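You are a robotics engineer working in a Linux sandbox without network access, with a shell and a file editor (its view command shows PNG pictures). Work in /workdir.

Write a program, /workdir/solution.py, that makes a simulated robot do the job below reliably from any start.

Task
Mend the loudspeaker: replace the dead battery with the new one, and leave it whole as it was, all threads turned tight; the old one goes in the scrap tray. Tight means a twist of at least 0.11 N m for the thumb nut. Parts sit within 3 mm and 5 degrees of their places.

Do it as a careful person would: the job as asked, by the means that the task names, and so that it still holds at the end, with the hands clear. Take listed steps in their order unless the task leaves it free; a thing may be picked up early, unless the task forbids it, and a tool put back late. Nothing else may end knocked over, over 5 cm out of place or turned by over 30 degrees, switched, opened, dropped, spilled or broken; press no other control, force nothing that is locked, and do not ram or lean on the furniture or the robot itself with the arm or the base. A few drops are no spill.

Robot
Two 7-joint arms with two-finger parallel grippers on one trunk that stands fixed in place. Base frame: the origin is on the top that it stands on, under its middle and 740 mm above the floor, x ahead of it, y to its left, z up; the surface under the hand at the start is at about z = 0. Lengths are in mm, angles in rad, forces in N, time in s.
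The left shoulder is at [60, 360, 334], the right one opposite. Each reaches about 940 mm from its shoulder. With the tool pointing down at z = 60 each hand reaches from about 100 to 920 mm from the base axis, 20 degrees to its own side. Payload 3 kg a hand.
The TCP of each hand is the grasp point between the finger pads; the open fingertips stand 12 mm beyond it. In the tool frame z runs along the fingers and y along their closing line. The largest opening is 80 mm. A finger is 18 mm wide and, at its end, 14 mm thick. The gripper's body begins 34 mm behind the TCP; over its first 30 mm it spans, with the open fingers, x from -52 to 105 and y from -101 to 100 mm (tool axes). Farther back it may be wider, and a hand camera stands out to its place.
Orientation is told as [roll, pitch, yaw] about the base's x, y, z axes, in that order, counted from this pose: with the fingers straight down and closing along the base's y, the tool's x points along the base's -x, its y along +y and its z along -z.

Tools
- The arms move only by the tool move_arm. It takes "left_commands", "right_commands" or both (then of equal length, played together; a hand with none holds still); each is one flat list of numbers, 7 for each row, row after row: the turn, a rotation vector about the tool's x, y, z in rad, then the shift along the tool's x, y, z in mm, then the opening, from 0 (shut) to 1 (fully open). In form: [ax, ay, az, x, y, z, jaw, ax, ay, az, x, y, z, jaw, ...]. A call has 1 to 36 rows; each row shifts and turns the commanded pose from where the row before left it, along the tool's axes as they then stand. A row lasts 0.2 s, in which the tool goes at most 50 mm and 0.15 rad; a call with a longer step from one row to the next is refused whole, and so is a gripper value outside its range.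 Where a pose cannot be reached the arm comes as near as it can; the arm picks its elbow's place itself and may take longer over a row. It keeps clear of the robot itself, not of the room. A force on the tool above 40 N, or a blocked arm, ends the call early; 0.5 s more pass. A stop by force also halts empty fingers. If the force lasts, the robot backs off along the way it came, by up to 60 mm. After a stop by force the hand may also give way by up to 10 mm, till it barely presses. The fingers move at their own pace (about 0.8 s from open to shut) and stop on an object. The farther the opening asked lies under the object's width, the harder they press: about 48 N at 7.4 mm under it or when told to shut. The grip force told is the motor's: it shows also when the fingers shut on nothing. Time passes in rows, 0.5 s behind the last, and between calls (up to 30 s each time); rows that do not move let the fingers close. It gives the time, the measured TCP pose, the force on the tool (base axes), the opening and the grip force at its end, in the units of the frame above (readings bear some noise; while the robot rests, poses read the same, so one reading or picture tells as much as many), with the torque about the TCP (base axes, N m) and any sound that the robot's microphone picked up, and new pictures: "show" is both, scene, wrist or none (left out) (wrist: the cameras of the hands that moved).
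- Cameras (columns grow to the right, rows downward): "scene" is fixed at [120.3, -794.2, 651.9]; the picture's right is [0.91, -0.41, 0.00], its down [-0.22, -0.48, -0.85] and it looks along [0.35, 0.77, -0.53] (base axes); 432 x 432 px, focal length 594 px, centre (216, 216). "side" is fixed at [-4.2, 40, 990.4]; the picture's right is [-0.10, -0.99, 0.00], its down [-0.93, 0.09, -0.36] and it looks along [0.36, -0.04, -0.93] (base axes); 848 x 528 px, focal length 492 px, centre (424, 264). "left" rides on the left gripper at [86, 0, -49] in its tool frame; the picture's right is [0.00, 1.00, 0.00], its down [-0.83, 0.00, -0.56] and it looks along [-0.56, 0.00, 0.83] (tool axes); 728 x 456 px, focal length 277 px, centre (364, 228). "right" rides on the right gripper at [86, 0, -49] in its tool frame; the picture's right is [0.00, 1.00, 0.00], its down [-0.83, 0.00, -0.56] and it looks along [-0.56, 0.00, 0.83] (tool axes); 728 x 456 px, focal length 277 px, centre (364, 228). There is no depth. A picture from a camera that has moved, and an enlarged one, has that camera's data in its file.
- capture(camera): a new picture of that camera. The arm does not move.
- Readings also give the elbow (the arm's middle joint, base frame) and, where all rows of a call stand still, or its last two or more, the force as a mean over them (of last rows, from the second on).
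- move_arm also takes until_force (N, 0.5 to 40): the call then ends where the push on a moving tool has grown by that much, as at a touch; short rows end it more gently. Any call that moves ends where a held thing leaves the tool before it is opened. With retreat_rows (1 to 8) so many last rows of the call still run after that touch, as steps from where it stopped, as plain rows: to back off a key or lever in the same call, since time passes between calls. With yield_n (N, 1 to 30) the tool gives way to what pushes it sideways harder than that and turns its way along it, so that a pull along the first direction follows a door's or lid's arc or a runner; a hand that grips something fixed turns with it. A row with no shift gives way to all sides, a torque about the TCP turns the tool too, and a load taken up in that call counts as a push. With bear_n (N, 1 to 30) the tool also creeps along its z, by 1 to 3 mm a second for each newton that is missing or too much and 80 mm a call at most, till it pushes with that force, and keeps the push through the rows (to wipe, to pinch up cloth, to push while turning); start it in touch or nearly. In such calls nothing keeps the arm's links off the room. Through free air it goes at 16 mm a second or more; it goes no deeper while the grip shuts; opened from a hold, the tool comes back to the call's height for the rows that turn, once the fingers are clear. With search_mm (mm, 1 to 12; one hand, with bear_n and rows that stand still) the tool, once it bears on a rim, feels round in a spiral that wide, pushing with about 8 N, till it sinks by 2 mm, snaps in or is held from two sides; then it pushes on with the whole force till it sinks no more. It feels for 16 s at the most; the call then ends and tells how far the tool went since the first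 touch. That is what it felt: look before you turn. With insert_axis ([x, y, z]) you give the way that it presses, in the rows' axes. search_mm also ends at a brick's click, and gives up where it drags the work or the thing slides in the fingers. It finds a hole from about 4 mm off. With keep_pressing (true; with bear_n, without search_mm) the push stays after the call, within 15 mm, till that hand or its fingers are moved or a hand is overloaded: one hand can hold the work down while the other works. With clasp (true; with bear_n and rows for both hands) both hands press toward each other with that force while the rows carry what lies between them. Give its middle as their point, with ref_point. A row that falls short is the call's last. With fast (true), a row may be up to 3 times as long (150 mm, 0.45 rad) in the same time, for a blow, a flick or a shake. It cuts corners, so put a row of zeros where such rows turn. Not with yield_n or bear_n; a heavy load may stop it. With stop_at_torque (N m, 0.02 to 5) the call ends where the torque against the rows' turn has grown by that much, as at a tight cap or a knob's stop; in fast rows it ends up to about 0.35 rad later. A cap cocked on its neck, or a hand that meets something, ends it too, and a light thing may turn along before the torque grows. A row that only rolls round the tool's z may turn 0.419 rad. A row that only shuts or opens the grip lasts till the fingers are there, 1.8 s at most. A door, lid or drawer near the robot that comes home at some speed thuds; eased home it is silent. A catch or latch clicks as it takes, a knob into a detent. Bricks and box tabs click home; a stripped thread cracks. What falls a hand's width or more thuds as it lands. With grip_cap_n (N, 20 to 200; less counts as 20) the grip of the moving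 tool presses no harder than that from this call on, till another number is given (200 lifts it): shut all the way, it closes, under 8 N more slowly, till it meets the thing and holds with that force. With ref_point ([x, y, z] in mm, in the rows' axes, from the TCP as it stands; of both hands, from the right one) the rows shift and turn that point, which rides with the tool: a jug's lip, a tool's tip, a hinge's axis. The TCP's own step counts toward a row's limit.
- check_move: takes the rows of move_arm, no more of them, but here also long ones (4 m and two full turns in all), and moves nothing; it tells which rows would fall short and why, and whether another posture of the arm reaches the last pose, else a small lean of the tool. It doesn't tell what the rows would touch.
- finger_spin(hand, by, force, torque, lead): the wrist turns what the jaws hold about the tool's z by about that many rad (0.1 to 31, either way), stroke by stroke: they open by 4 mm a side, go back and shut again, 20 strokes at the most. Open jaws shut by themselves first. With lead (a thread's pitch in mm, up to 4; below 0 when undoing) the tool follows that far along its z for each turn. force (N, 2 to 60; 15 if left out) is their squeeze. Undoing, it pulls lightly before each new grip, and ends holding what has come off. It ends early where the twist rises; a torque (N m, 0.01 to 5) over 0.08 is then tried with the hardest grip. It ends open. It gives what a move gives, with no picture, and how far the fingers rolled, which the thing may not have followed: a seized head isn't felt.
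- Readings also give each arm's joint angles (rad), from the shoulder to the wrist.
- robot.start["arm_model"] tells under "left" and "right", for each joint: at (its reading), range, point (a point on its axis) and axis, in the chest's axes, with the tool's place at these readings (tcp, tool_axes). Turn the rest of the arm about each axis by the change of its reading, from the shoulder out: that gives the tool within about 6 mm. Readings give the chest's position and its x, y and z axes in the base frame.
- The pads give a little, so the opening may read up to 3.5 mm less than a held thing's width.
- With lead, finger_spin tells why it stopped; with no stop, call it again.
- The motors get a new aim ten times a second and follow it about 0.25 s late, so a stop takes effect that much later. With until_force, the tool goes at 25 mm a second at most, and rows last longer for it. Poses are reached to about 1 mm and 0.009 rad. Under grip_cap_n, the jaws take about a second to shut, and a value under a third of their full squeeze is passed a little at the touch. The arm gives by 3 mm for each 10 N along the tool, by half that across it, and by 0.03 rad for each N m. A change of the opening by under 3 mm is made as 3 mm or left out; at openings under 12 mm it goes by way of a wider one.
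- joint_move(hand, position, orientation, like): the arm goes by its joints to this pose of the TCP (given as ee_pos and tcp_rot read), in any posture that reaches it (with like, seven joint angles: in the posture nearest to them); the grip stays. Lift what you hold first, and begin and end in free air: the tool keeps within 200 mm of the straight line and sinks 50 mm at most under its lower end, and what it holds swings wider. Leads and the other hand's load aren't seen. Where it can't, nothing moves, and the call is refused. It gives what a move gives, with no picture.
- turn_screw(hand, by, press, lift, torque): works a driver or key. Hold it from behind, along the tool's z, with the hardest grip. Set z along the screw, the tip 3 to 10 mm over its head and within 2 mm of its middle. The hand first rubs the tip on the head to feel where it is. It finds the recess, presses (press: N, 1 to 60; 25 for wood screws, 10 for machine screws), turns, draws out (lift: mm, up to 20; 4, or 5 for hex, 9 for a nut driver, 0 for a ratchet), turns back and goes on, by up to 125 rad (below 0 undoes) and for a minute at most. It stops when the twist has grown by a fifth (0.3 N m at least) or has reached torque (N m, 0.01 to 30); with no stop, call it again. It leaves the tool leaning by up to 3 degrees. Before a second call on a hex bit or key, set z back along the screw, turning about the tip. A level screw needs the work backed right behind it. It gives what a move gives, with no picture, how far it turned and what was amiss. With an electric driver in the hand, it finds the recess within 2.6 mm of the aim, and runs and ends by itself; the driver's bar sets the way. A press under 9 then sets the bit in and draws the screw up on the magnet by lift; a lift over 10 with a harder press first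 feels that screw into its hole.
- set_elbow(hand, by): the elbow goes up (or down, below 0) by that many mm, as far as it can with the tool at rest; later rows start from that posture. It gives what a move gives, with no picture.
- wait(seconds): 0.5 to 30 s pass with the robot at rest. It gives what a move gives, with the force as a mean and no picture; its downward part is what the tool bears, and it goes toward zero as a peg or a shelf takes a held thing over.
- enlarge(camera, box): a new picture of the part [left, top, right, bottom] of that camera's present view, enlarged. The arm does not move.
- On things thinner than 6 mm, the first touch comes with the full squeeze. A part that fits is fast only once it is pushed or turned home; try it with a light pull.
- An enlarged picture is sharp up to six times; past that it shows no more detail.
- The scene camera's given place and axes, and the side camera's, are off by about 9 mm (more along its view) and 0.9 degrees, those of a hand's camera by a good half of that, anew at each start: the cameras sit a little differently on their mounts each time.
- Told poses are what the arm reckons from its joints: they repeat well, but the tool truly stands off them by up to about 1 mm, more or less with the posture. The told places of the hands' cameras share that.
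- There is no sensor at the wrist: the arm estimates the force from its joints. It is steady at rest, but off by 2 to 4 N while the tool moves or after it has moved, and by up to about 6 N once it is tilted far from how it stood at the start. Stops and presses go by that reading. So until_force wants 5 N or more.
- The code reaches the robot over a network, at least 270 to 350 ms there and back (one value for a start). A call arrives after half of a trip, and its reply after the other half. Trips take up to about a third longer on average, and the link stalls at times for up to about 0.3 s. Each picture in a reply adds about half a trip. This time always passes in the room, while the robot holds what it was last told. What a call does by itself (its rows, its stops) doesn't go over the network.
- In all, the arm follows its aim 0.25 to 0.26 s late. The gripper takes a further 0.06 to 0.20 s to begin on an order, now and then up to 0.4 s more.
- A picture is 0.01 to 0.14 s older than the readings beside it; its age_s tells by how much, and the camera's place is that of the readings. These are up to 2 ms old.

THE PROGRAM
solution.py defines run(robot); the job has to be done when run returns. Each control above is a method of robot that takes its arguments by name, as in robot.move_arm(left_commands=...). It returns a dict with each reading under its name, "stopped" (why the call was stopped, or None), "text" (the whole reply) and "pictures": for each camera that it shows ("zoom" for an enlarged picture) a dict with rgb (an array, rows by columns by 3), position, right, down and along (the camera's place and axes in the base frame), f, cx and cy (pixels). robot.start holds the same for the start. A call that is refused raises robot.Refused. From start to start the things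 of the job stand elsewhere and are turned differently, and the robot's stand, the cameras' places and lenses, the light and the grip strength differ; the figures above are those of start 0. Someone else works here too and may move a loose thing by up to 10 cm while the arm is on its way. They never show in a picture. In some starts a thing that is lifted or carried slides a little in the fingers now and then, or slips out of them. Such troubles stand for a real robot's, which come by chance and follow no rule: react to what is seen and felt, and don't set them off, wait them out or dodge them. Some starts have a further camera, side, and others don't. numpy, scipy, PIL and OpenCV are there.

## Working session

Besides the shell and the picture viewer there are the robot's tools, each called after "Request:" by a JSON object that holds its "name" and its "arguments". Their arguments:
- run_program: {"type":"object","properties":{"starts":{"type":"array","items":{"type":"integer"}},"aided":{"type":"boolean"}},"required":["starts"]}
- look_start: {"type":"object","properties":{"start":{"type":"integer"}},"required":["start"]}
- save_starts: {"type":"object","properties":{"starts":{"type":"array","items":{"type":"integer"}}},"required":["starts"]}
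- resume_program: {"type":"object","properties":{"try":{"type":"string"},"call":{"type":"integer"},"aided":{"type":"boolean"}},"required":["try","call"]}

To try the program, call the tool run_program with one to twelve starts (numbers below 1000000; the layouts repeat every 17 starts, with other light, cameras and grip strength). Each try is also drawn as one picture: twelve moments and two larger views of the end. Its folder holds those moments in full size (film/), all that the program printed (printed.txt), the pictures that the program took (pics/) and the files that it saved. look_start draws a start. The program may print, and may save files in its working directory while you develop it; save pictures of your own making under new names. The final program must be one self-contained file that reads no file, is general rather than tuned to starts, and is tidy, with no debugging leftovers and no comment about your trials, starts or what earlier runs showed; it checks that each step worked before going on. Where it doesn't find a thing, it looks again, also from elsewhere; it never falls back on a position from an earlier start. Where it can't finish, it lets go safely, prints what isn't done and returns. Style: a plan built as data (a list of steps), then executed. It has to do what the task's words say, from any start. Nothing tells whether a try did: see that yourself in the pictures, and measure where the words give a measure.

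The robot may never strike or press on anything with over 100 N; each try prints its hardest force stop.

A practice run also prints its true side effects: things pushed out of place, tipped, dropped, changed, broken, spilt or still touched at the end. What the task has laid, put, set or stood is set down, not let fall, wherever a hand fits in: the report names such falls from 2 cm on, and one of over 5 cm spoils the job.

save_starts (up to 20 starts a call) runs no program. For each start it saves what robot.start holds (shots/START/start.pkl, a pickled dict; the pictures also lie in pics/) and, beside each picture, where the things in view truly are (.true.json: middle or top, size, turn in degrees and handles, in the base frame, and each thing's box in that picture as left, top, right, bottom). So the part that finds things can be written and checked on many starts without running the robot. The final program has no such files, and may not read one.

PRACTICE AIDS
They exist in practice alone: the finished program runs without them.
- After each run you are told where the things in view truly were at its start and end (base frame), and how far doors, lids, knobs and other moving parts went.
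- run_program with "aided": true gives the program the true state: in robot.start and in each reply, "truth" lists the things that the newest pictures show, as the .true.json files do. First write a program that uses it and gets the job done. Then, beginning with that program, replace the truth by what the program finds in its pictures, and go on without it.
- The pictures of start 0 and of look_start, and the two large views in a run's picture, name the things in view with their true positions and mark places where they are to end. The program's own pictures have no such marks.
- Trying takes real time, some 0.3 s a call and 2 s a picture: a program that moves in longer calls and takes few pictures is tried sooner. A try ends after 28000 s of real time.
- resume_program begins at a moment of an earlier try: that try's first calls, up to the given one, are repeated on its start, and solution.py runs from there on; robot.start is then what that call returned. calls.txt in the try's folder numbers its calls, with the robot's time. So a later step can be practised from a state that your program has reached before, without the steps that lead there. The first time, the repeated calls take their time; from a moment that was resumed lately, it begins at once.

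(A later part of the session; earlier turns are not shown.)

View /workdir/v/sc1.png

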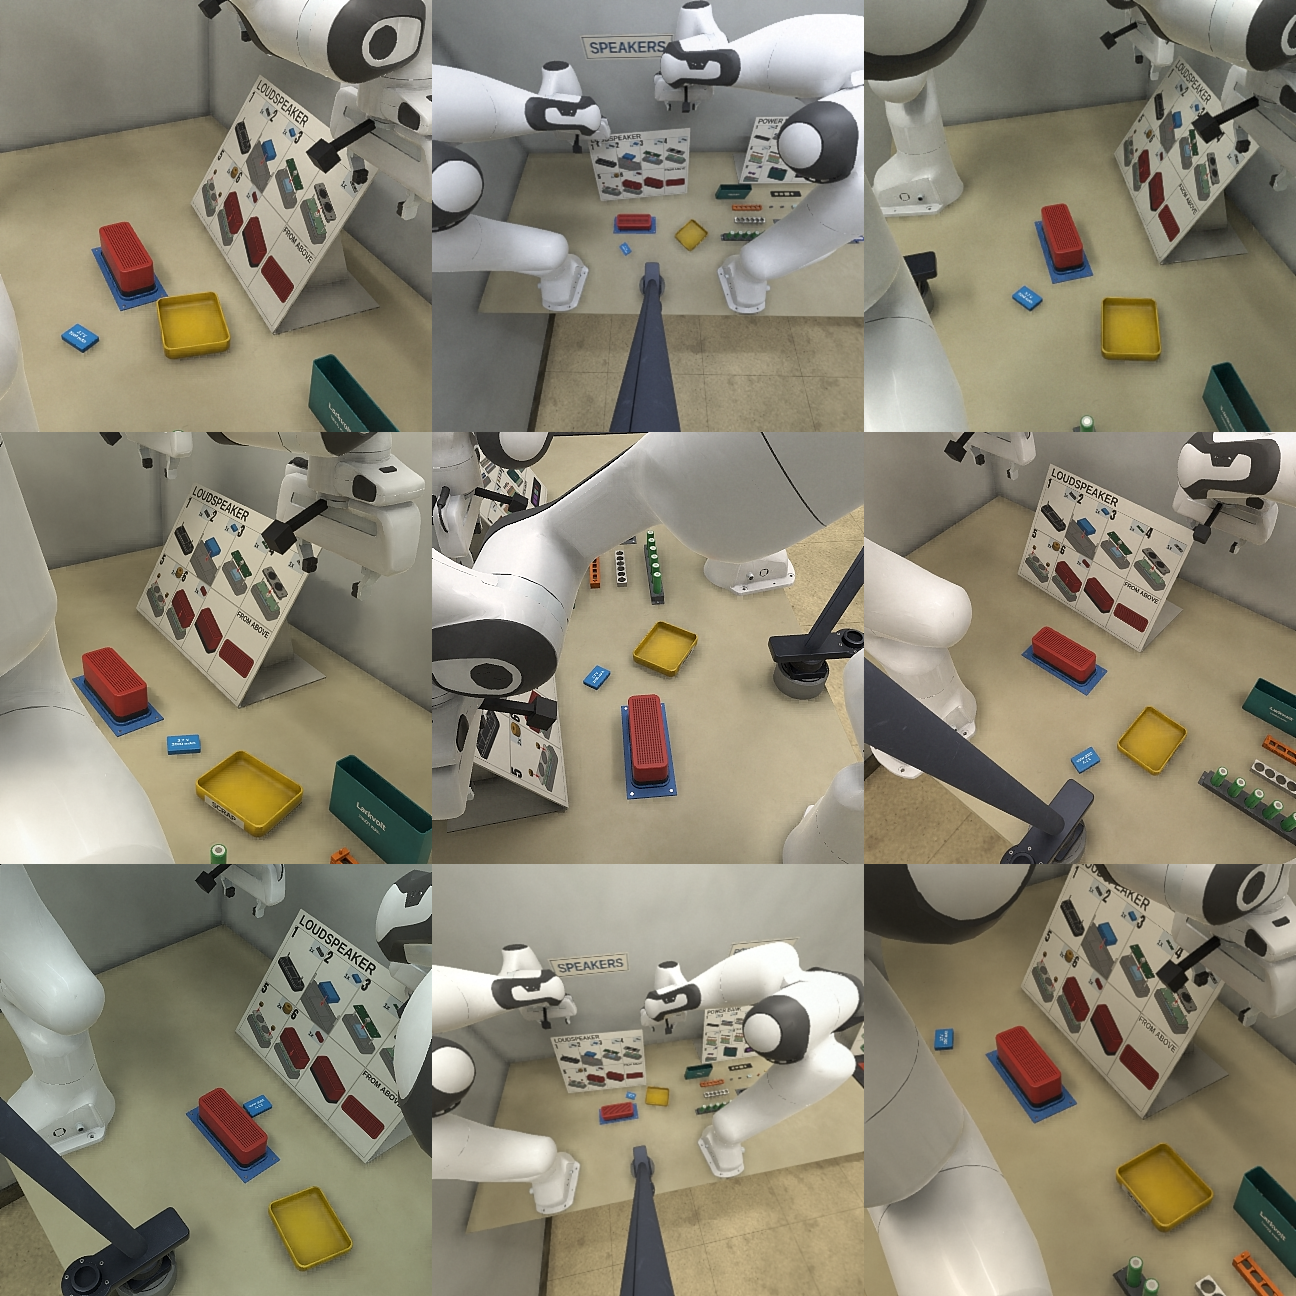

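View /workdir/v/sc2.png

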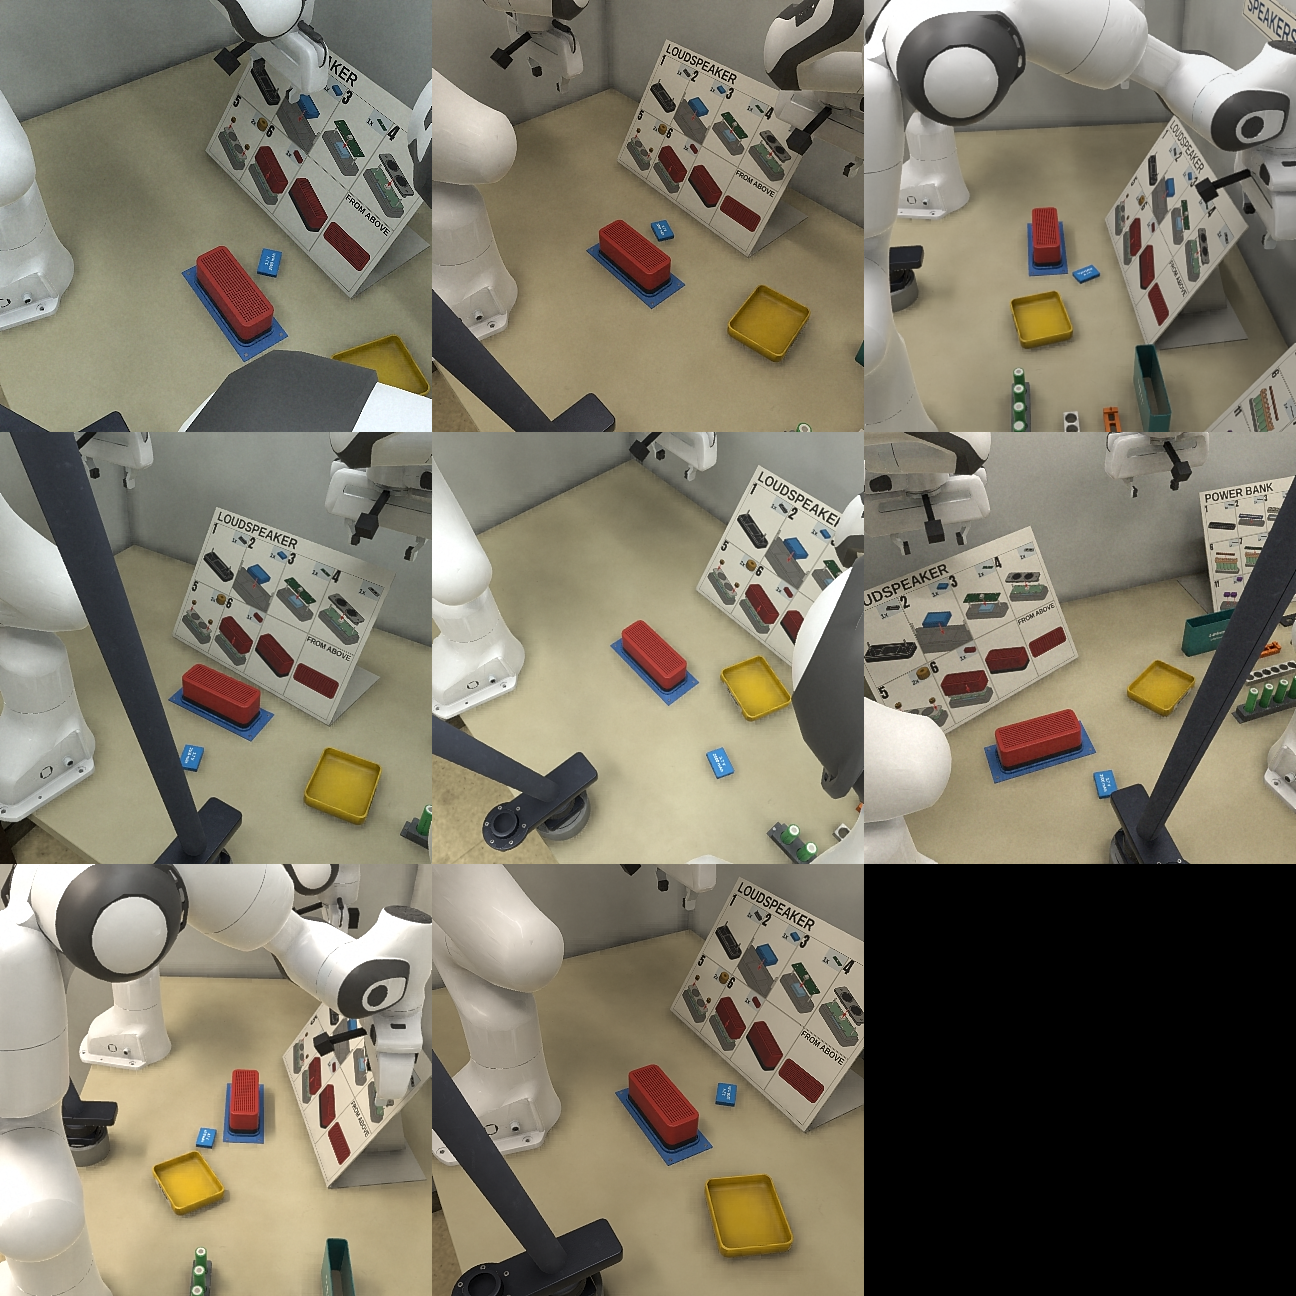

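View /workdir/v/si1.png

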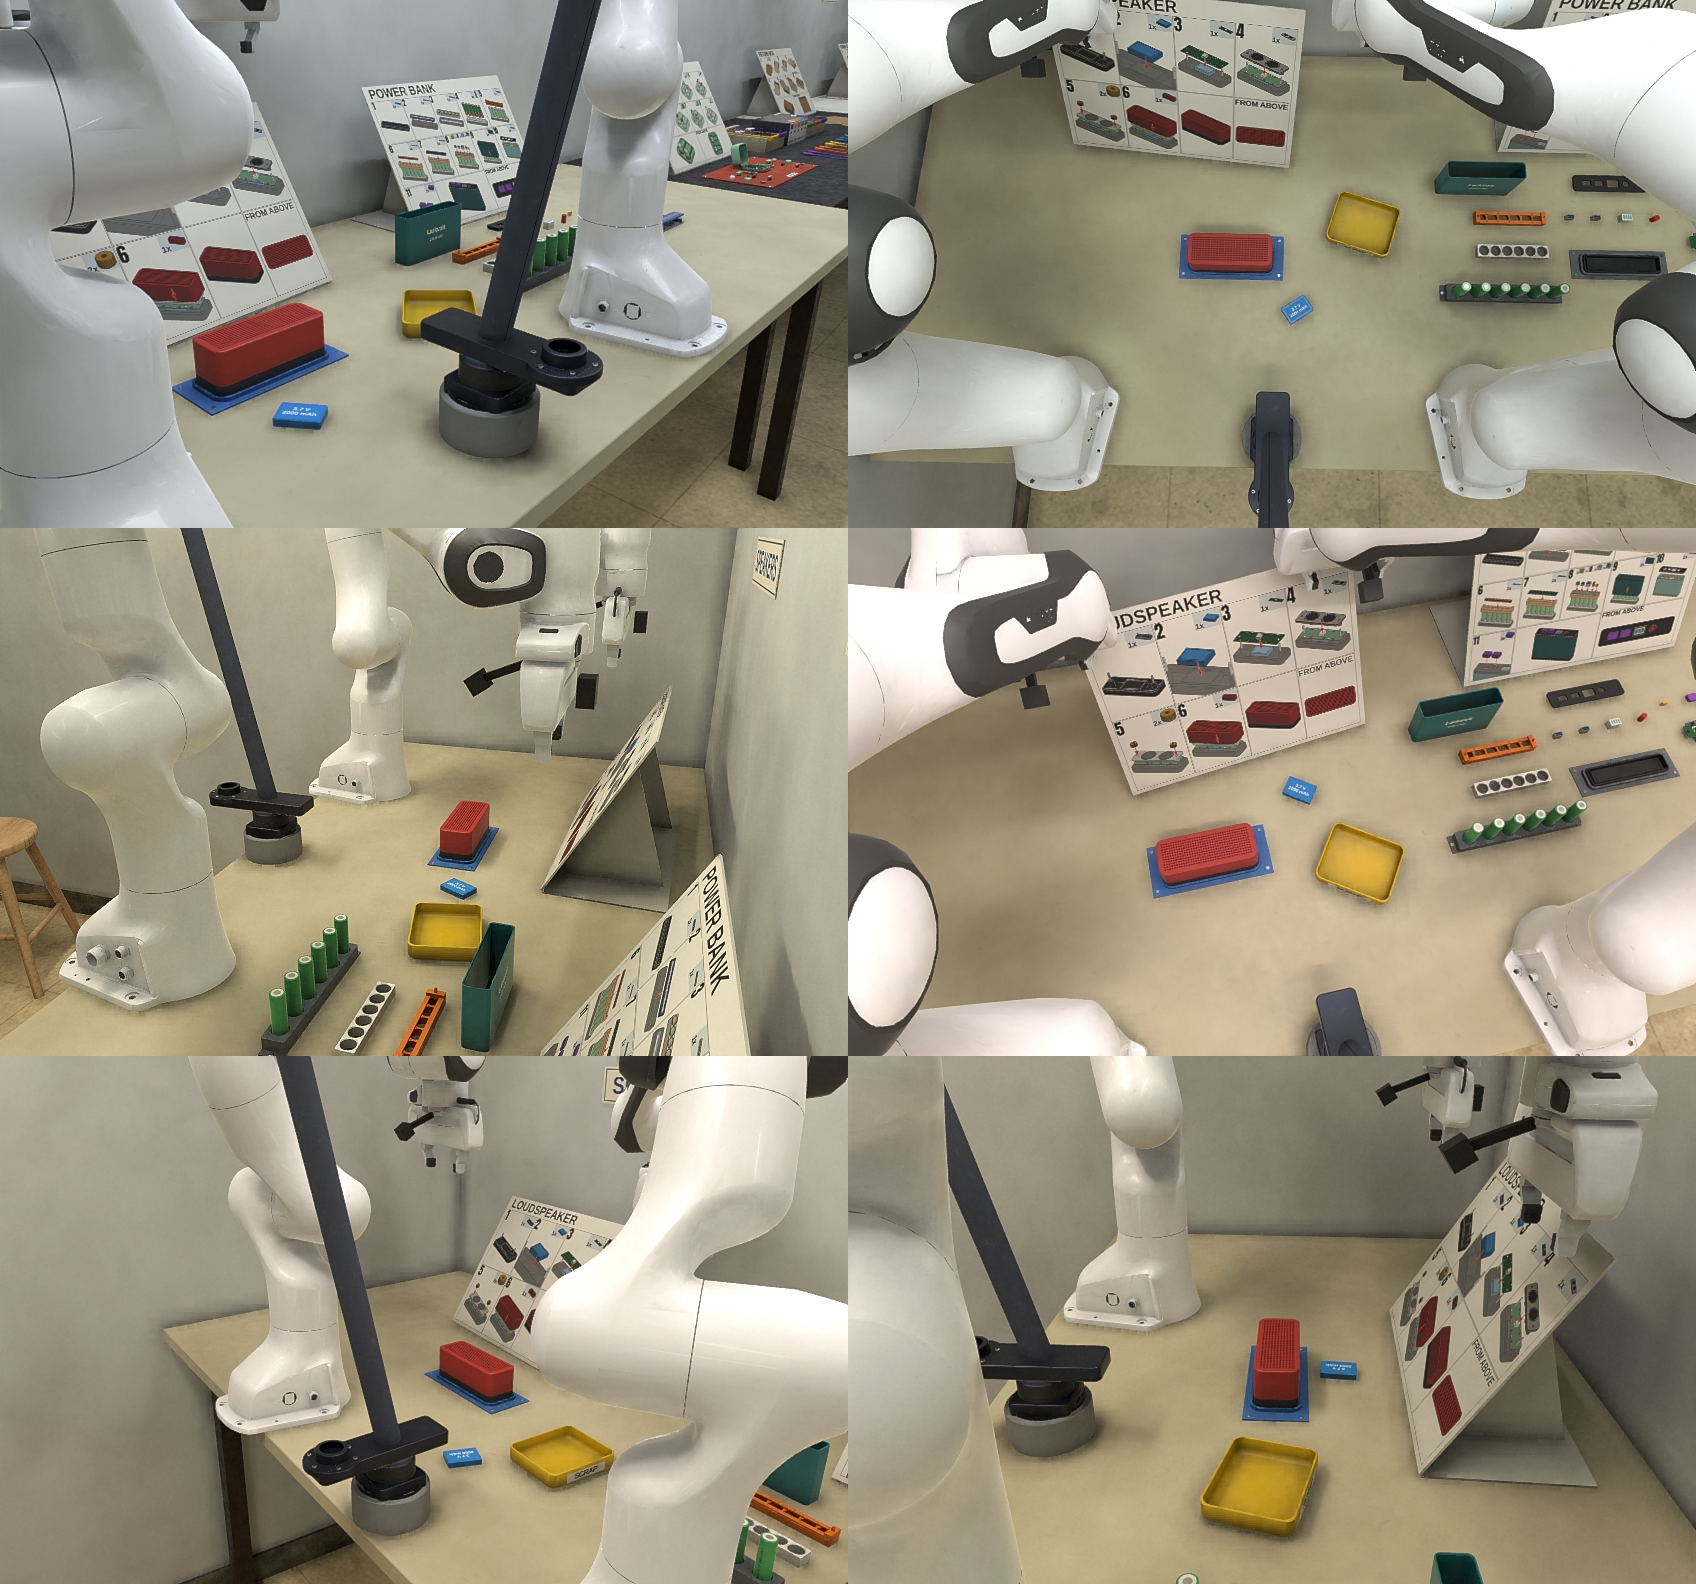

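```bash
cd /workdir; mkdir -p dev; cat > dev/base.py <<'E'
import numpy as np, cv2, math
from scipy.spatial.transform import Rotation as Rot
R0=np.diag([-1.,1.,-1.])
def Rrpy(rpy): return Rot.from_euler('xyz',rpy).as_matrix()@R0
def Ryaw(y,pitch=0.,roll=0.): return Rrpy([roll,pitch,y])
class Arm:
    def __init__(s,robot,hand):
        s.robot=robot; s.hand=hand; s.last=robot.start
        s.p=np.array(robot.start[hand+'_ee_pos'],float); s.R=Rrpy(robot.start[hand+'_tcp_rot']); s.jaw=robot.start[hand+'_width']/80
        s.jaw=min(1,max(0,s.jaw))
    def sync(s,r=None):
        r=r or s.last
        s.p=np.array(r[s.hand+'_ee_pos'],float); s.R=Rrpy(r[s.hand+'_tcp_rot'])
    def rows(s,p,R,jaw,step=40,astep=0.13,n=1):
        d=p-s.p; rv=Rot.from_matrix(s.R.T@R).as_rotvec()
        n=max(n,int(math.ceil(np.linalg.norm(d)/step)),int(math.ceil(np.linalg.norm(rv)/astep)))
        out=[]
        for i in range(n):
            out.append([*(rv/n),*(s.R.T@d/n),jaw])
            s.R=s.R@Rot.from_rotvec(rv/n).as_matrix()
        s.p=np.array(p,float); s.jaw=jaw
        return out
    def go(s,p=None,R=None,jaw=None,step=40,still=0,n=1,**kw):
        p=s.p if p is None else np.array(p,float); R=s.R if R is None else R; jaw=s.jaw if jaw is None else jaw
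        rows=s.rows(p,R,jaw,step,n=n)+[[0]*6+[jaw]]*still
        for i in range(0,len(rows),36):
            r=s.robot.move_arm(**{s.hand+'_commands':[float(x) for row in rows[i:i+36] for x in row]},**kw)
            s.last=r
            if r['stopped']: break
        s.rep('go',p)
        return r
    def rep(s,tag,p=None):
        r=s.last;h=s.hand
        print(tag,None if p is None else np.round(p,1),'t',r['time_s'],r[h+'_ee_pos'],r[h+'_tcp_rot'],'F',r[h+'_wrist_force'],'T',r[h+'_ft_torque'],'w',r[h+'_width'],r[h+'_grip_force'],r['stopped'])
        ex=[l for l in r['text'].split('\n') if not l.startswith(('left_','right_','time_s','chest'))]
        if ex: print('     ',ex)
E
cat dev/base.py > solution.py; cat >> solution.py <<'E'
def run(robot):
    L=Arm(robot,'left')
    L.go([450,129,380]); 
    r=L.go([420,-10,300],Ryaw(0,-0.3),show='wrist'); print(r['text']); print(r.keys())
    robot.enlarge(camera='left',box=[130,100,600,400])
    robot.enlarge(camera='side',box=[310,75,430,160])
    robot.enlarge(camera='side',box=[420,75,540,160])
    robot.enlarge(camera='side',box=[310,140,430,220])
    L.go([318,30,200],Ryaw(0),show='wrist')
    L.go([318,30,120],Ryaw(0),show='wrist')
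    L.go([318,30,120],Ryaw(math.pi/2),show='both')
    L.go([318,30,120],Ryaw(-math.pi/2),show='both')
E
```

```text
(no output)
```

Request:
{"name": "run_program", "arguments": {"starts": [0], "aided": true}}

```text
start 0: the program ran to its end; ended at 22 s after 10 calls; force stops 0; side effects: none; picture: runs/002_start0/film.png
truly, at the start (base frame, mm): new battery middle [201.0, -104.0, 5.0], turned -62.0 degrees; grille cover middle [318.0, 30.0, 40.0], turned -90.0 degrees; scrap tray top [366.0, -155.0, 4.0], turned -103.0 degrees; power bank sleeve middle [468.0, -425.0, 41.0], turned -90.0 degrees; leaflet middle [586.0, -18.0, 133.0], turned -95.0 degrees; upper cell spacer middle [403.0, -490.0, 12.0], turned -90.0 degrees; scrap tray middle [366.0, -155.0, 12.0], turned 77.0 degrees; round cell middle [258.0, -380.0, 36.0], turned -90.0 degrees; lower cell spacer middle [338.0, -490.0, 7.0], turned -90.0 degrees; round cell middle [258.0, -414.0, 36.0], turned -90.0 degrees; round cell middle [258.0, -448.0, 36.0], turned -90.0 degrees; round cell middle [258.0, -482.0, 36.0], turned -90.0 degrees; usb module middle [408.0, -605.0, 6.0], turned -90.0 degrees; leaflet middle [637.0, -690.0, 133.0], turned -90.0 degrees; round cell middle [258.0, -516.0, 36.0], turned -90.0 degrees
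truly, at the end (base frame, mm): new battery middle [201.0, -104.0, 5.0], turned -62.0 degrees; grille cover middle [318.0, 30.0, 40.0], turned -90.0 degrees; scrap tray top [366.0, -155.0, 4.0], turned -103.0 degrees; speaker back shell middle [318.0, 30.0, 28.0], turned -90.0 degrees; scrap tray middle [366.0, -155.0, 12.0], turned 77.0 degrees; leaflet middle [586.0, -18.0, 133.0], turned -95.0 degrees; power bank sleeve middle [468.0, -425.0, 41.0], turned -90.0 degrees; upper cell spacer middle [403.0, -490.0, 12.0], turned -90.0 degrees; round cell middle [258.0, -380.0, 36.0], turned -90.0 degrees; lower cell spacer middle [338.0, -490.0, 7.0], turned -90.0 degrees; round cell middle [258.0, -414.0, 36.0], turned -90.0 degrees; round cell middle [258.0, -448.0, 36.0], turned -90.0 degrees; round cell middle [258.0, -482.0, 36.0], turned -90.0 degrees; usb module middle [408.0, -605.0, 6.0], turned -90.0 degrees; leaflet middle [637.0, -690.0, 133.0], turned -90.0 degrees; round cell middle [258.0, -516.0, 36.0], turned -90.0 degrees
go [450. 129. 380.] t 2.5 [450.2, 129.4, 379.7] [0.0, 0.0, 0.0] F [1.5, -0.6, -1.8] T [0.03, 0.02, -0.04] w 80.0 0.1 None
      ["left joints allow a turn about the tool's z of: [4.363, -2.443]"]
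go [420. -10. 300.] t 4.6 [420.7, -10.0, 299.9] [-0.002, -0.298, 0.0] F [-0.6, 0.7, 0.4] T [-0.14, -0.22, -0.08] w 80.0 0.1 None
      ["left joints allow a turn about the tool's z of: [4.712, -1.047]"]
time_s: 4.6
left_ee_pos: [420.7, -10.0, 299.9]
left_tcp_rot: [-0.002, -0.298, 0.0]
left_wrist_force: [-0.6, 0.7, 0.4]
left_ft_torque: [-0.14, -0.22, -0.08]
left_width: 80.0
left_grip_force: 0.1
left_joint angles: [0.394, -0.154, 0.445, 2.381, -0.237, 0.712, 1.007]
left_elbow: [70.1, 318.0, 658.1]
right_ee_pos: [568.0, -304.6, 280.4]
right_tcp_rot: [0.0, 0.0, 0.0]
right_wrist_force: [0.1, -0.2, -0.2]
right_ft_torque: [0.03, -0.07, 0.08]
right_width: 80.0
right_grip_force: 0.0
right_joint angles: [0.07, -0.049, 0.038, 2.269, 0.002, 0.922, 0.106]
right_elbow: [127.0, -352.0, 654.0]
left joints allow a turn about the tool's z of: [4.712, -1.047]
chest position: [0.1, -0.0, 334.0]
chest axes: [[1.0, -0.0001, 0.0], [0.0001, 1.0, 0.0], [0.0, 0.0, 1.0]]
dict_keys(['stopped', 'text', 'time_s', 'left_ee_pos', 'left_tcp_rot', 'left_wrist_force', 'left_ft_torque', 'left_width', 'left_grip_force', 'left_joint angles', 'left_elbow', 'right_ee_pos', 'right_tcp_rot', 'right_wrist_force', 'right_ft_torque', 'right_width', 'right_grip_force', 'right_joint angles', 'right_elbow', "left joints allow a turn about the tool's z of", 'chest position', 'chest axes', 'truth', 'pictures'])
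go [318.  30. 200.] t 8.4 [318.6, 30.4, 200.1] [0.003, -0.002, 0.0] F [-1.0, -0.8, -0.8] T [0.05, -0.16, -0.1] w 80.0 0.2 None
      ["left joints allow a turn about the tool's z of: [4.538, -1.222]"]
go [318.  30. 120.] t 9.8 [318.2, 30.5, 119.8] [0.0, 0.0, 0.0] F [-1.2, 1.8, -1.3] T [-0.18, -0.22, -0.09] w 80.0 0.0 None
      ["left joints allow a turn about the tool's z of: [5.236, -1.047]"]
go [318.  30. 120.] t 15.8 [318.5, 30.0, 119.9] [0.002, -0.002, 1.575] F [0.3, -0.4, 0.2] T [-0.13, -0.05, -0.16] w 80.0 0.0 None
      ["left joints allow a turn about the tool's z of: [5.934, -0.349]"]
go [318.  30. 120.] t 21.9 [318.0, 29.6, 119.9] [0.0, -0.002, -1.578] F [0.0, 0.1, 0.6] T [-0.02, -0.05, -0.1] w 80.0 0.0 None
      ["left joints allow a turn about the tool's z of: [2.793, -3.491]"]
```

```bash
cd /workdir; ls runs/002_start0 runs/002_start0/*/; cat runs/002_start0/calls.txt
```

```text
runs/002_start0:
calls.txt
film
film.png
pics
printed.txt
solution.py

runs/002_start0/film/:
00_0s.png
01_0s.png
02_5s.png
03_5s.png
04_5s.png
05_16s.png
06_16s.png
07_22s.png
08_22s.png
09_22s.png
10_22s.png
11_22s.png

runs/002_start0/pics/:
000_left.json
000_left.png
000_right.json
000_right.png
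000_scene.json
000_scene.png
000_side.json
000_side.png
002_left.json
002_left.png
003_zoom.json
003_zoom.png
005_zoom.json
005_zoom.png
006_zoom.json
006_zoom.png
007_zoom.json
007_zoom.png
008_left.json
008_left.png
009_left.json
009_left.png
010_left.json
010_left.png
010_scene.json
010_scene.png
011_left.json
011_left.png
011_scene.json
011_scene.png
1 2.5 s move_arm
2 4.6 s move_arm
3 5.1 s enlarge
4 5.5 s enlarge
5 6.1 s enlarge
6 6.6 s enlarge
7 8.4 s move_arm
8 9.8 s move_arm
9 15.8 s move_arm
10 21.9 s move_arm
```

View /workdir/runs/002_start0/pics/003_zoom.png

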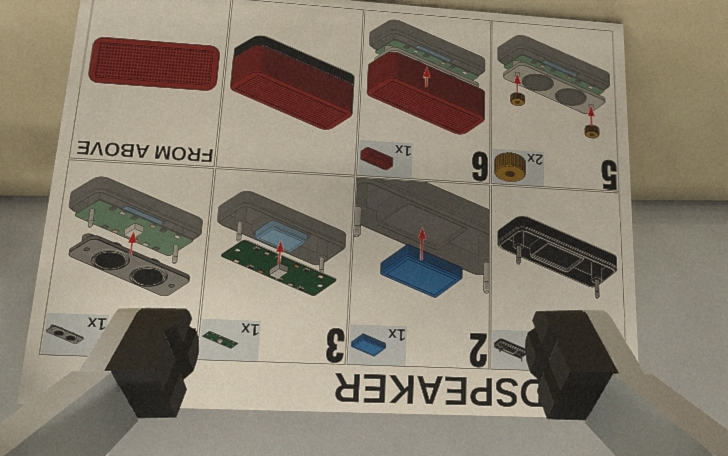

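View /workdir/runs/002_start0/pics/009_left.png

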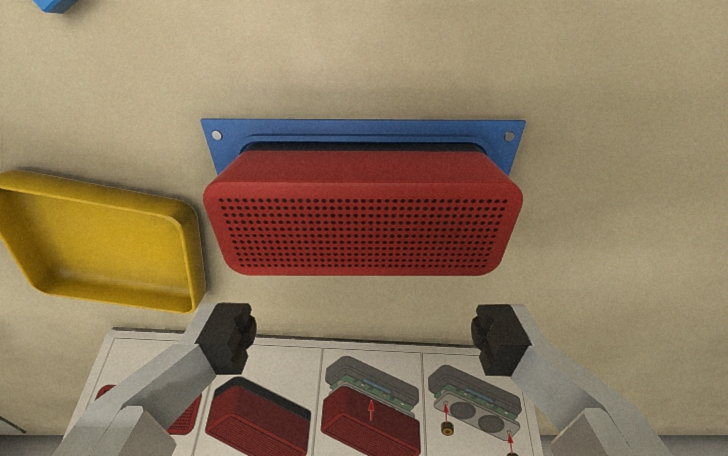

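View /workdir/runs/002_start0/film.png

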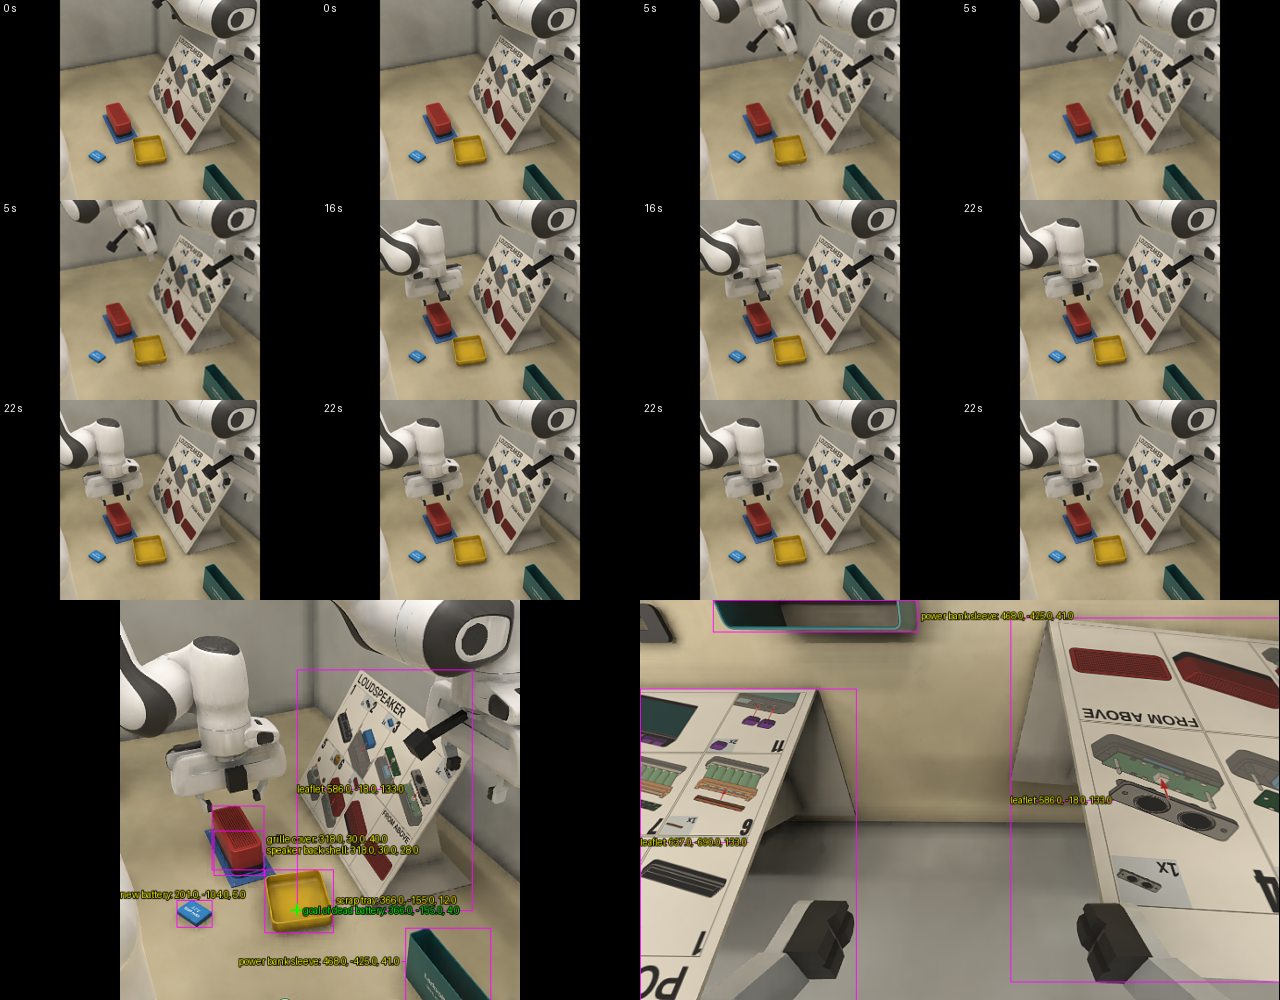

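```bash
cd /workdir; cat dev/base.py > solution.py; cat >> solution.py <<'E'
def run(robot):
    L=Arm(robot,'left')
    L.go([450,129,380]); 
    r=L.go([420,-10,300],Ryaw(0,-0.3),show='wrist')
    for b in ([445,210,545,300],[355,210,455,300],[265,210,365,300],[165,200,275,300],[440,115,540,225],[355,110,455,220]):
        robot.enlarge(camera='left',box=b)
    L.go([318,30,140],Ryaw(-math.pi/2),show='wrist')
    L.go([318,30,42],show='both')
    L.go(jaw=0.55,still=5)
    for z in (44,46,48,52,60):
        L.go([318,30,z],still=2,show='both' if z in (48,60) else 'none')
    L.go([318,30,150],show='both')
E
```

```text
(no output)
```

Request:
{"name": "run_program", "arguments": {"starts": [0], "aided": true}}

```text
start 0: the program ran to its end; ended at 26 s after 17 calls; force stops 0; side effects: sp back was pushed out of place; sp cover is still touched; picture: runs/003_start0/film.png
truly, at the start (base frame, mm): new battery middle [201.0, -104.0, 5.0], turned -62.0 degrees; grille cover middle [318.0, 30.0, 40.0], turned -90.0 degrees; scrap tray top [366.0, -155.0, 4.0], turned -103.0 degrees; power bank sleeve middle [468.0, -425.0, 41.0], turned -90.0 degrees; leaflet middle [586.0, -18.0, 133.0], turned -95.0 degrees; upper cell spacer middle [403.0, -490.0, 12.0], turned -90.0 degrees; scrap tray middle [366.0, -155.0, 12.0], turned 77.0 degrees; round cell middle [258.0, -380.0, 36.0], turned -90.0 degrees; lower cell spacer middle [338.0, -490.0, 7.0], turned -90.0 degrees; round cell middle [258.0, -414.0, 36.0], turned -90.0 degrees; round cell middle [258.0, -448.0, 36.0], turned -90.0 degrees; round cell middle [258.0, -482.0, 36.0], turned -90.0 degrees; usb module middle [408.0, -605.0, 6.0], turned -90.0 degrees; leaflet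 middle [637.0, -690.0, 133.0], turned -90.0 degrees; round cell middle [258.0, -516.0, 36.0], turned -90.0 degrees
truly, at the end (base frame, mm): new battery middle [201.0, -104.0, 5.0], turned -62.0 degrees; grille cover middle [318.0, 30.0, 147.0], turned -90.0 degrees; scrap tray top [366.0, -155.0, 4.0], turned -103.0 degrees; speaker back shell middle [318.0, 30.0, 135.0], turned -90.0 degrees; scrap tray middle [366.0, -155.0, 12.0], turned 77.0 degrees; leaflet middle [586.0, -18.0, 133.0], turned -95.0 degrees; power bank sleeve middle [468.0, -425.0, 41.0], turned -90.0 degrees; upper cell spacer middle [403.0, -490.0, 12.0], turned -90.0 degrees; round cell middle [258.0, -380.0, 36.0], turned -90.0 degrees; lower cell spacer middle [338.0, -490.0, 7.0], turned -90.0 degrees; round cell middle [258.0, -414.0, 36.0], turned -90.0 degrees; round cell middle [258.0, -448.0, 36.0], turned -90.0 degrees; round cell middle [258.0, -482.0, 36.0], turned -90.0 degrees; usb module middle [408.0, -605.0, 6.0], turned -90.0 degrees; leaflet middle [637.0, -690.0, 133.0], turned -90.0 degrees; round cell middle [258.0, -516.0, 36.0], turned -90.0 degrees
go [450. 129. 380.] t 2.5 [450.9, 129.1, 379.6] [0.0, 0.002, 0.0] F [0.5, -0.8, 0.0] T [-0.05, 0.03, -0.07] w 80.0 0.1 None
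      ["left joints allow a turn about the tool's z of: [4.363, -2.443]"]
go [420. -10. 300.] t 5.1 [420.4, -9.2, 299.6] [0.0, -0.295, -0.002] F [0.1, -0.5, 0.6] T [-0.05, -0.02, 0.03] w 80.0 0.1 None
      ["left joints allow a turn about the tool's z of: [4.712, -1.047]"]
go [318.  30. 140.] t 11.6 [318.2, 30.6, 140.2] [0.002, -0.004, -1.573] F [0.7, -0.4, -0.3] T [0.07, -0.07, 0.0] w 80.0 0.2 None
      ["left joints allow a turn about the tool's z of: [2.967, -2.618]"]
go [318.  30.  42.] t 13.3 [317.7, 31.5, 42.2] [0.0, -0.003, -1.569] F [-0.4, -0.3, -0.4] T [-0.09, -0.04, -0.19] w 80.0 0.0 None
      ["left joints allow a turn about the tool's z of: [3.84, -3.491]"]
go [318.  30.  42.] t 16.2 [317.8, 31.6, 42.3] [0.0, -0.003, -1.569] F [-0.6, -0.3, -0.3] T [-0.1, -0.04, -0.17] w 57.4 48.0 None
      ["left joints allow a turn about the tool's z of: [3.84, -3.491]"]
go [318.  30.  44.] t 17.6 [318.2, 31.1, 43.1] [0.0, -0.003, -1.569] F [0.3, 1.3, -3.8] T [-0.16, 0.01, -0.14] w 57.4 48.3 None
      ["left joints allow a turn about the tool's z of: [3.84, -3.491]"]
go [318.  30.  46.] t 19.0 [318.2, 31.2, 45.0] [0.0, -0.003, -1.569] F [0.3, 0.1, -4.4] T [-0.09, 0.01, -0.11] w 57.4 48.1 None
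      ["left joints allow a turn about the tool's z of: [3.84, -3.491]"]
go [318.  30.  48.] t 20.5 [318.1, 31.2, 46.9] [0.0, -0.003, -1.569] F [-0.3, 1.1, -4.3] T [-0.15, -0.17, -0.19] w 57.4 48.7 None
      ["left joints allow a turn about the tool's z of: [3.84, -3.491]"]
go [318.  30.  52.] t 22.2 [317.8, 31.6, 50.6] [0.0, -0.003, -1.569] F [-0.1, 0.1, -4.0] T [-0.12, -0.09, -0.18] w 57.4 47.6 None
      ["left joints allow a turn about the tool's z of: [3.84, -3.491]"]
go [318.  30.  60.] t 23.7 [317.8, 31.2, 60.1] [0.0, -0.003, -1.569] F [-0.4, 0.4, -5.1] T [-0.07, -0.19, -0.23] w 57.4 47.8 None
      ["left joints allow a turn about the tool's z of: [3.84, -3.491]"]
go [318.  30. 150.] t 25.6 [318.2, 31.4, 149.6] [0.0, -0.003, -1.569] F [1.3, -0.4, -3.3] T [-0.01, 0.05, -0.21] w 57.4 48.3 None
      ["left joints allow a turn about the tool's z of: [2.967, -2.618]"]
```

```bash
cd /workdir; ls runs/003_start0/pics/*.png; cat > dev/grid.py <<'E'
import sys,cv2,numpy as np
# usage: grid.py out ncols scale [rot] files...
out,n,sc=sys.argv[1],int(sys.argv[2]),float(sys.argv[3])
fs=sys.argv[4:]; rot=False
if fs[0]=='rot': rot=True; fs=fs[1:]
L=[]
for f in fs:
    a=cv2.imread(f)
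    if rot: a=a[::-1,::-1].copy()
    a=cv2.resize(a,None,fx=sc,fy=sc,interpolation=cv2.INTER_AREA if sc<1 else cv2.INTER_CUBIC)
    cv2.putText(a,'/'.join(f.split('/')[-3::2])[-28:],(3,12),0,0.4,(0,255,255),1)
    L.append(a)
h=max(a.shape[0] for a in L);w=max(a.shape[1] for a in L)
G=np.zeros((h*((len(L)+n-1)//n),w*n,3),np.uint8)
for k,a in enumerate(L): G[k//n*h:k//n*h+a.shape[0],k%n*w:k%n*w+a.shape[1]]=a
cv2.imwrite(out,G)
E
python3 dev/grid.py v/a.png 3 0.9 rot runs/003_start0/pics/*zoom.png; cat runs/003_start0/pics/003_zoom.json
```

```text
runs/003_start0/pics/000_left.png
runs/003_start0/pics/000_right.png
runs/003_start0/pics/000_scene.png
runs/003_start0/pics/000_side.png
runs/003_start0/pics/002_left.png
runs/003_start0/pics/004_zoom.png
runs/003_start0/pics/005_zoom.png
runs/003_start0/pics/006_zoom.png
runs/003_start0/pics/007_zoom.png
runs/003_start0/pics/008_zoom.png
runs/003_start0/pics/009_zoom.png
runs/003_start0/pics/010_left.png
runs/003_start0/pics/012_left.png
runs/003_start0/pics/012_scene.png
runs/003_start0/pics/017_left.png
runs/003_start0/pics/017_scene.png
runs/003_start0/pics/019_left.png
runs/003_start0/pics/019_scene.png
runs/003_start0/pics/020_left.png
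runs/003_start0/pics/020_scene.pngcat: runs/003_start0/pics/003_zoom.json: No such file or directory
```

View /workdir/v/a.png

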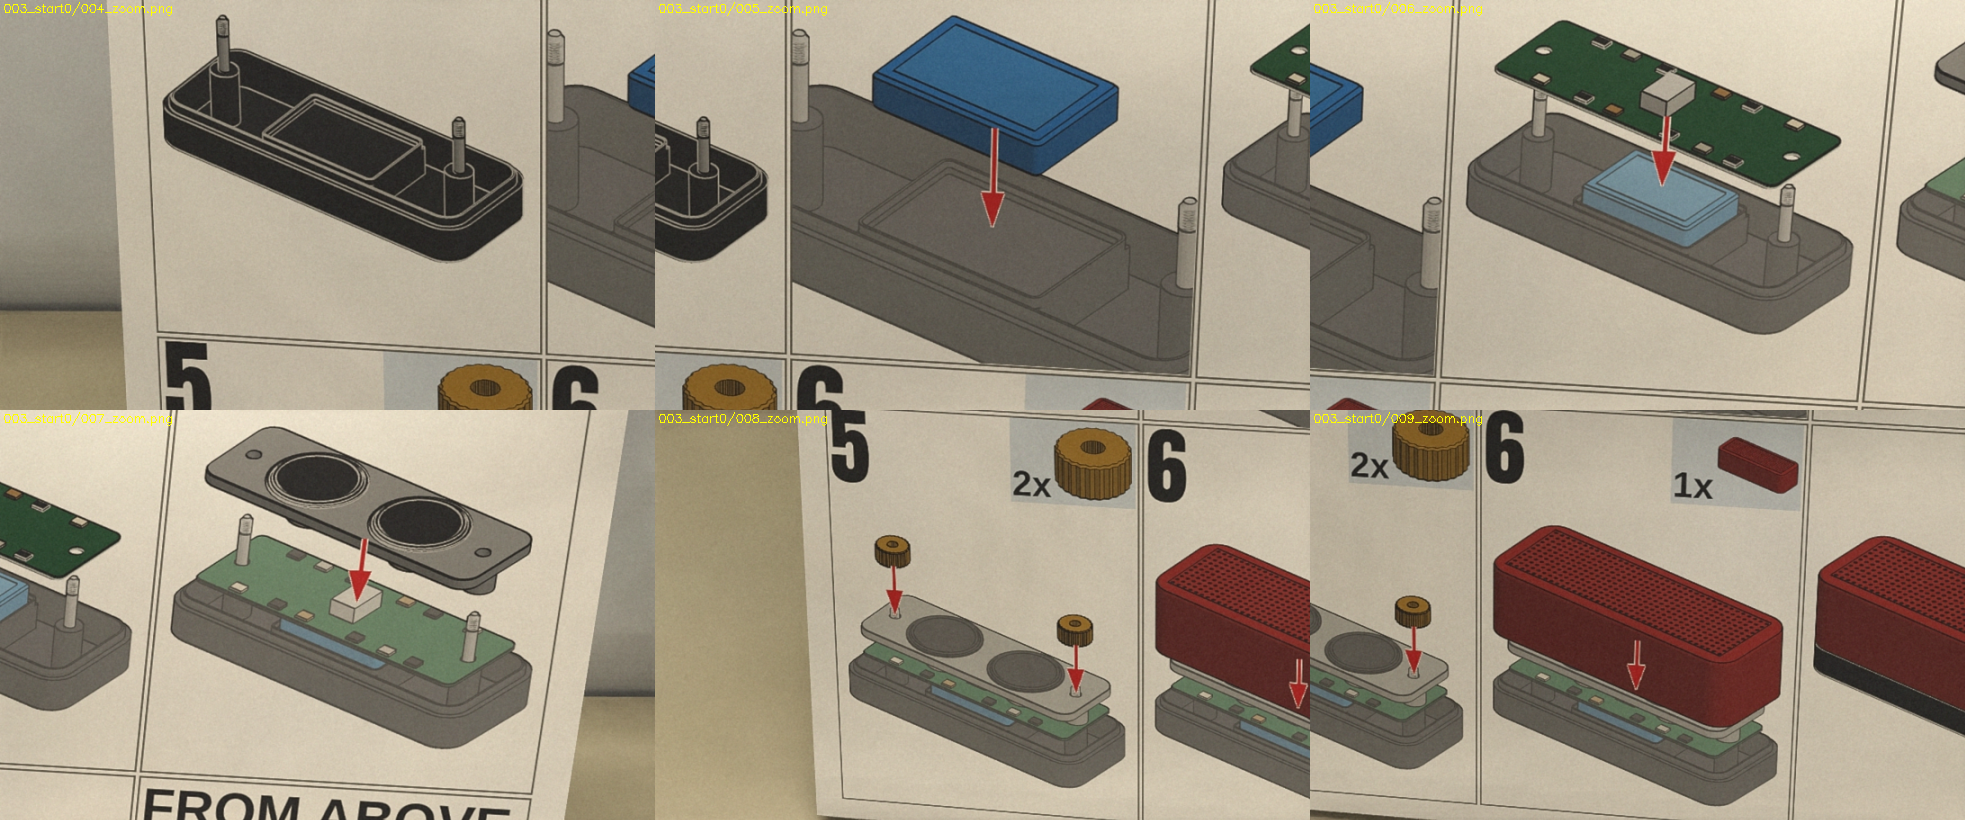

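```bash
cd /workdir; python3 dev/grid.py v/a.png 2 1 runs/003_start0/pics/{010,012,019,020}_left.png
```

```text
(no output)
```

View /workdir/v/a.png

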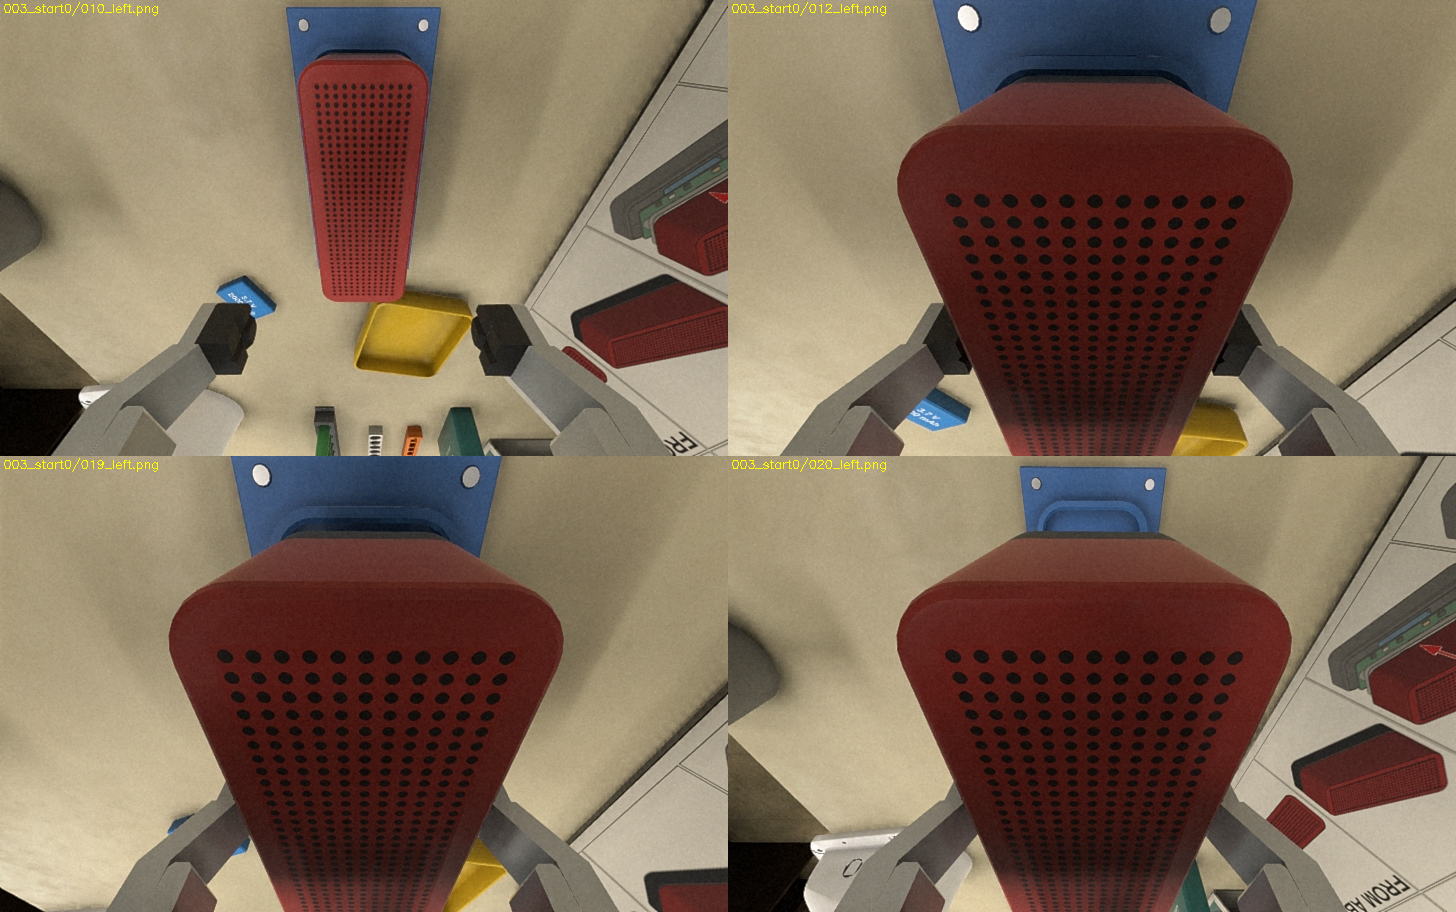

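```bash
cd /workdir; sed -i 's/if not l.startswith((/if not l.startswith(("left j","right j",/' dev/base.py; cat dev/base.py > solution.py; cat >> solution.py <<'E'
def run(robot):
    L=Arm(robot,'left'); R=Arm(robot,'right')
    L.go([450,129,380]); 
    L.go([318,30,300],Ryaw(0),show='wrist')
    robot.enlarge(camera='left',box=[170,280,330,400])
    R.go([400,-304,330])
    # right camera looks along +y horizontally at left hand
    R.go([330,-180,280],Ryaw(math.pi/2,-0.9),show='wrist')
    robot.enlarge(camera='right',box=[250,130,480,300])
    L.go([318,30,300],Ryaw(-math.pi/2))
    robot.capture(camera='right')
    robot.enlarge(camera='right',box=[250,130,480,300])
    L.go([318,60,140],Ryaw(-math.pi/2))
    R.go([318,-130,120],Ryaw(math.pi/2,-0.6),show='wrist')
    R.go([318,-130,60],Ryaw(math.pi/2,-0.6),show='both')
    L.go([318,60,42])
    L.go(jaw=0.55,still=5)
    L.go([318,60,100],show='both')
    robot.capture(camera='right')
    robot.enlarge(camera='right',box=[250,80,480,250])
E
```

```text
(no output)
```

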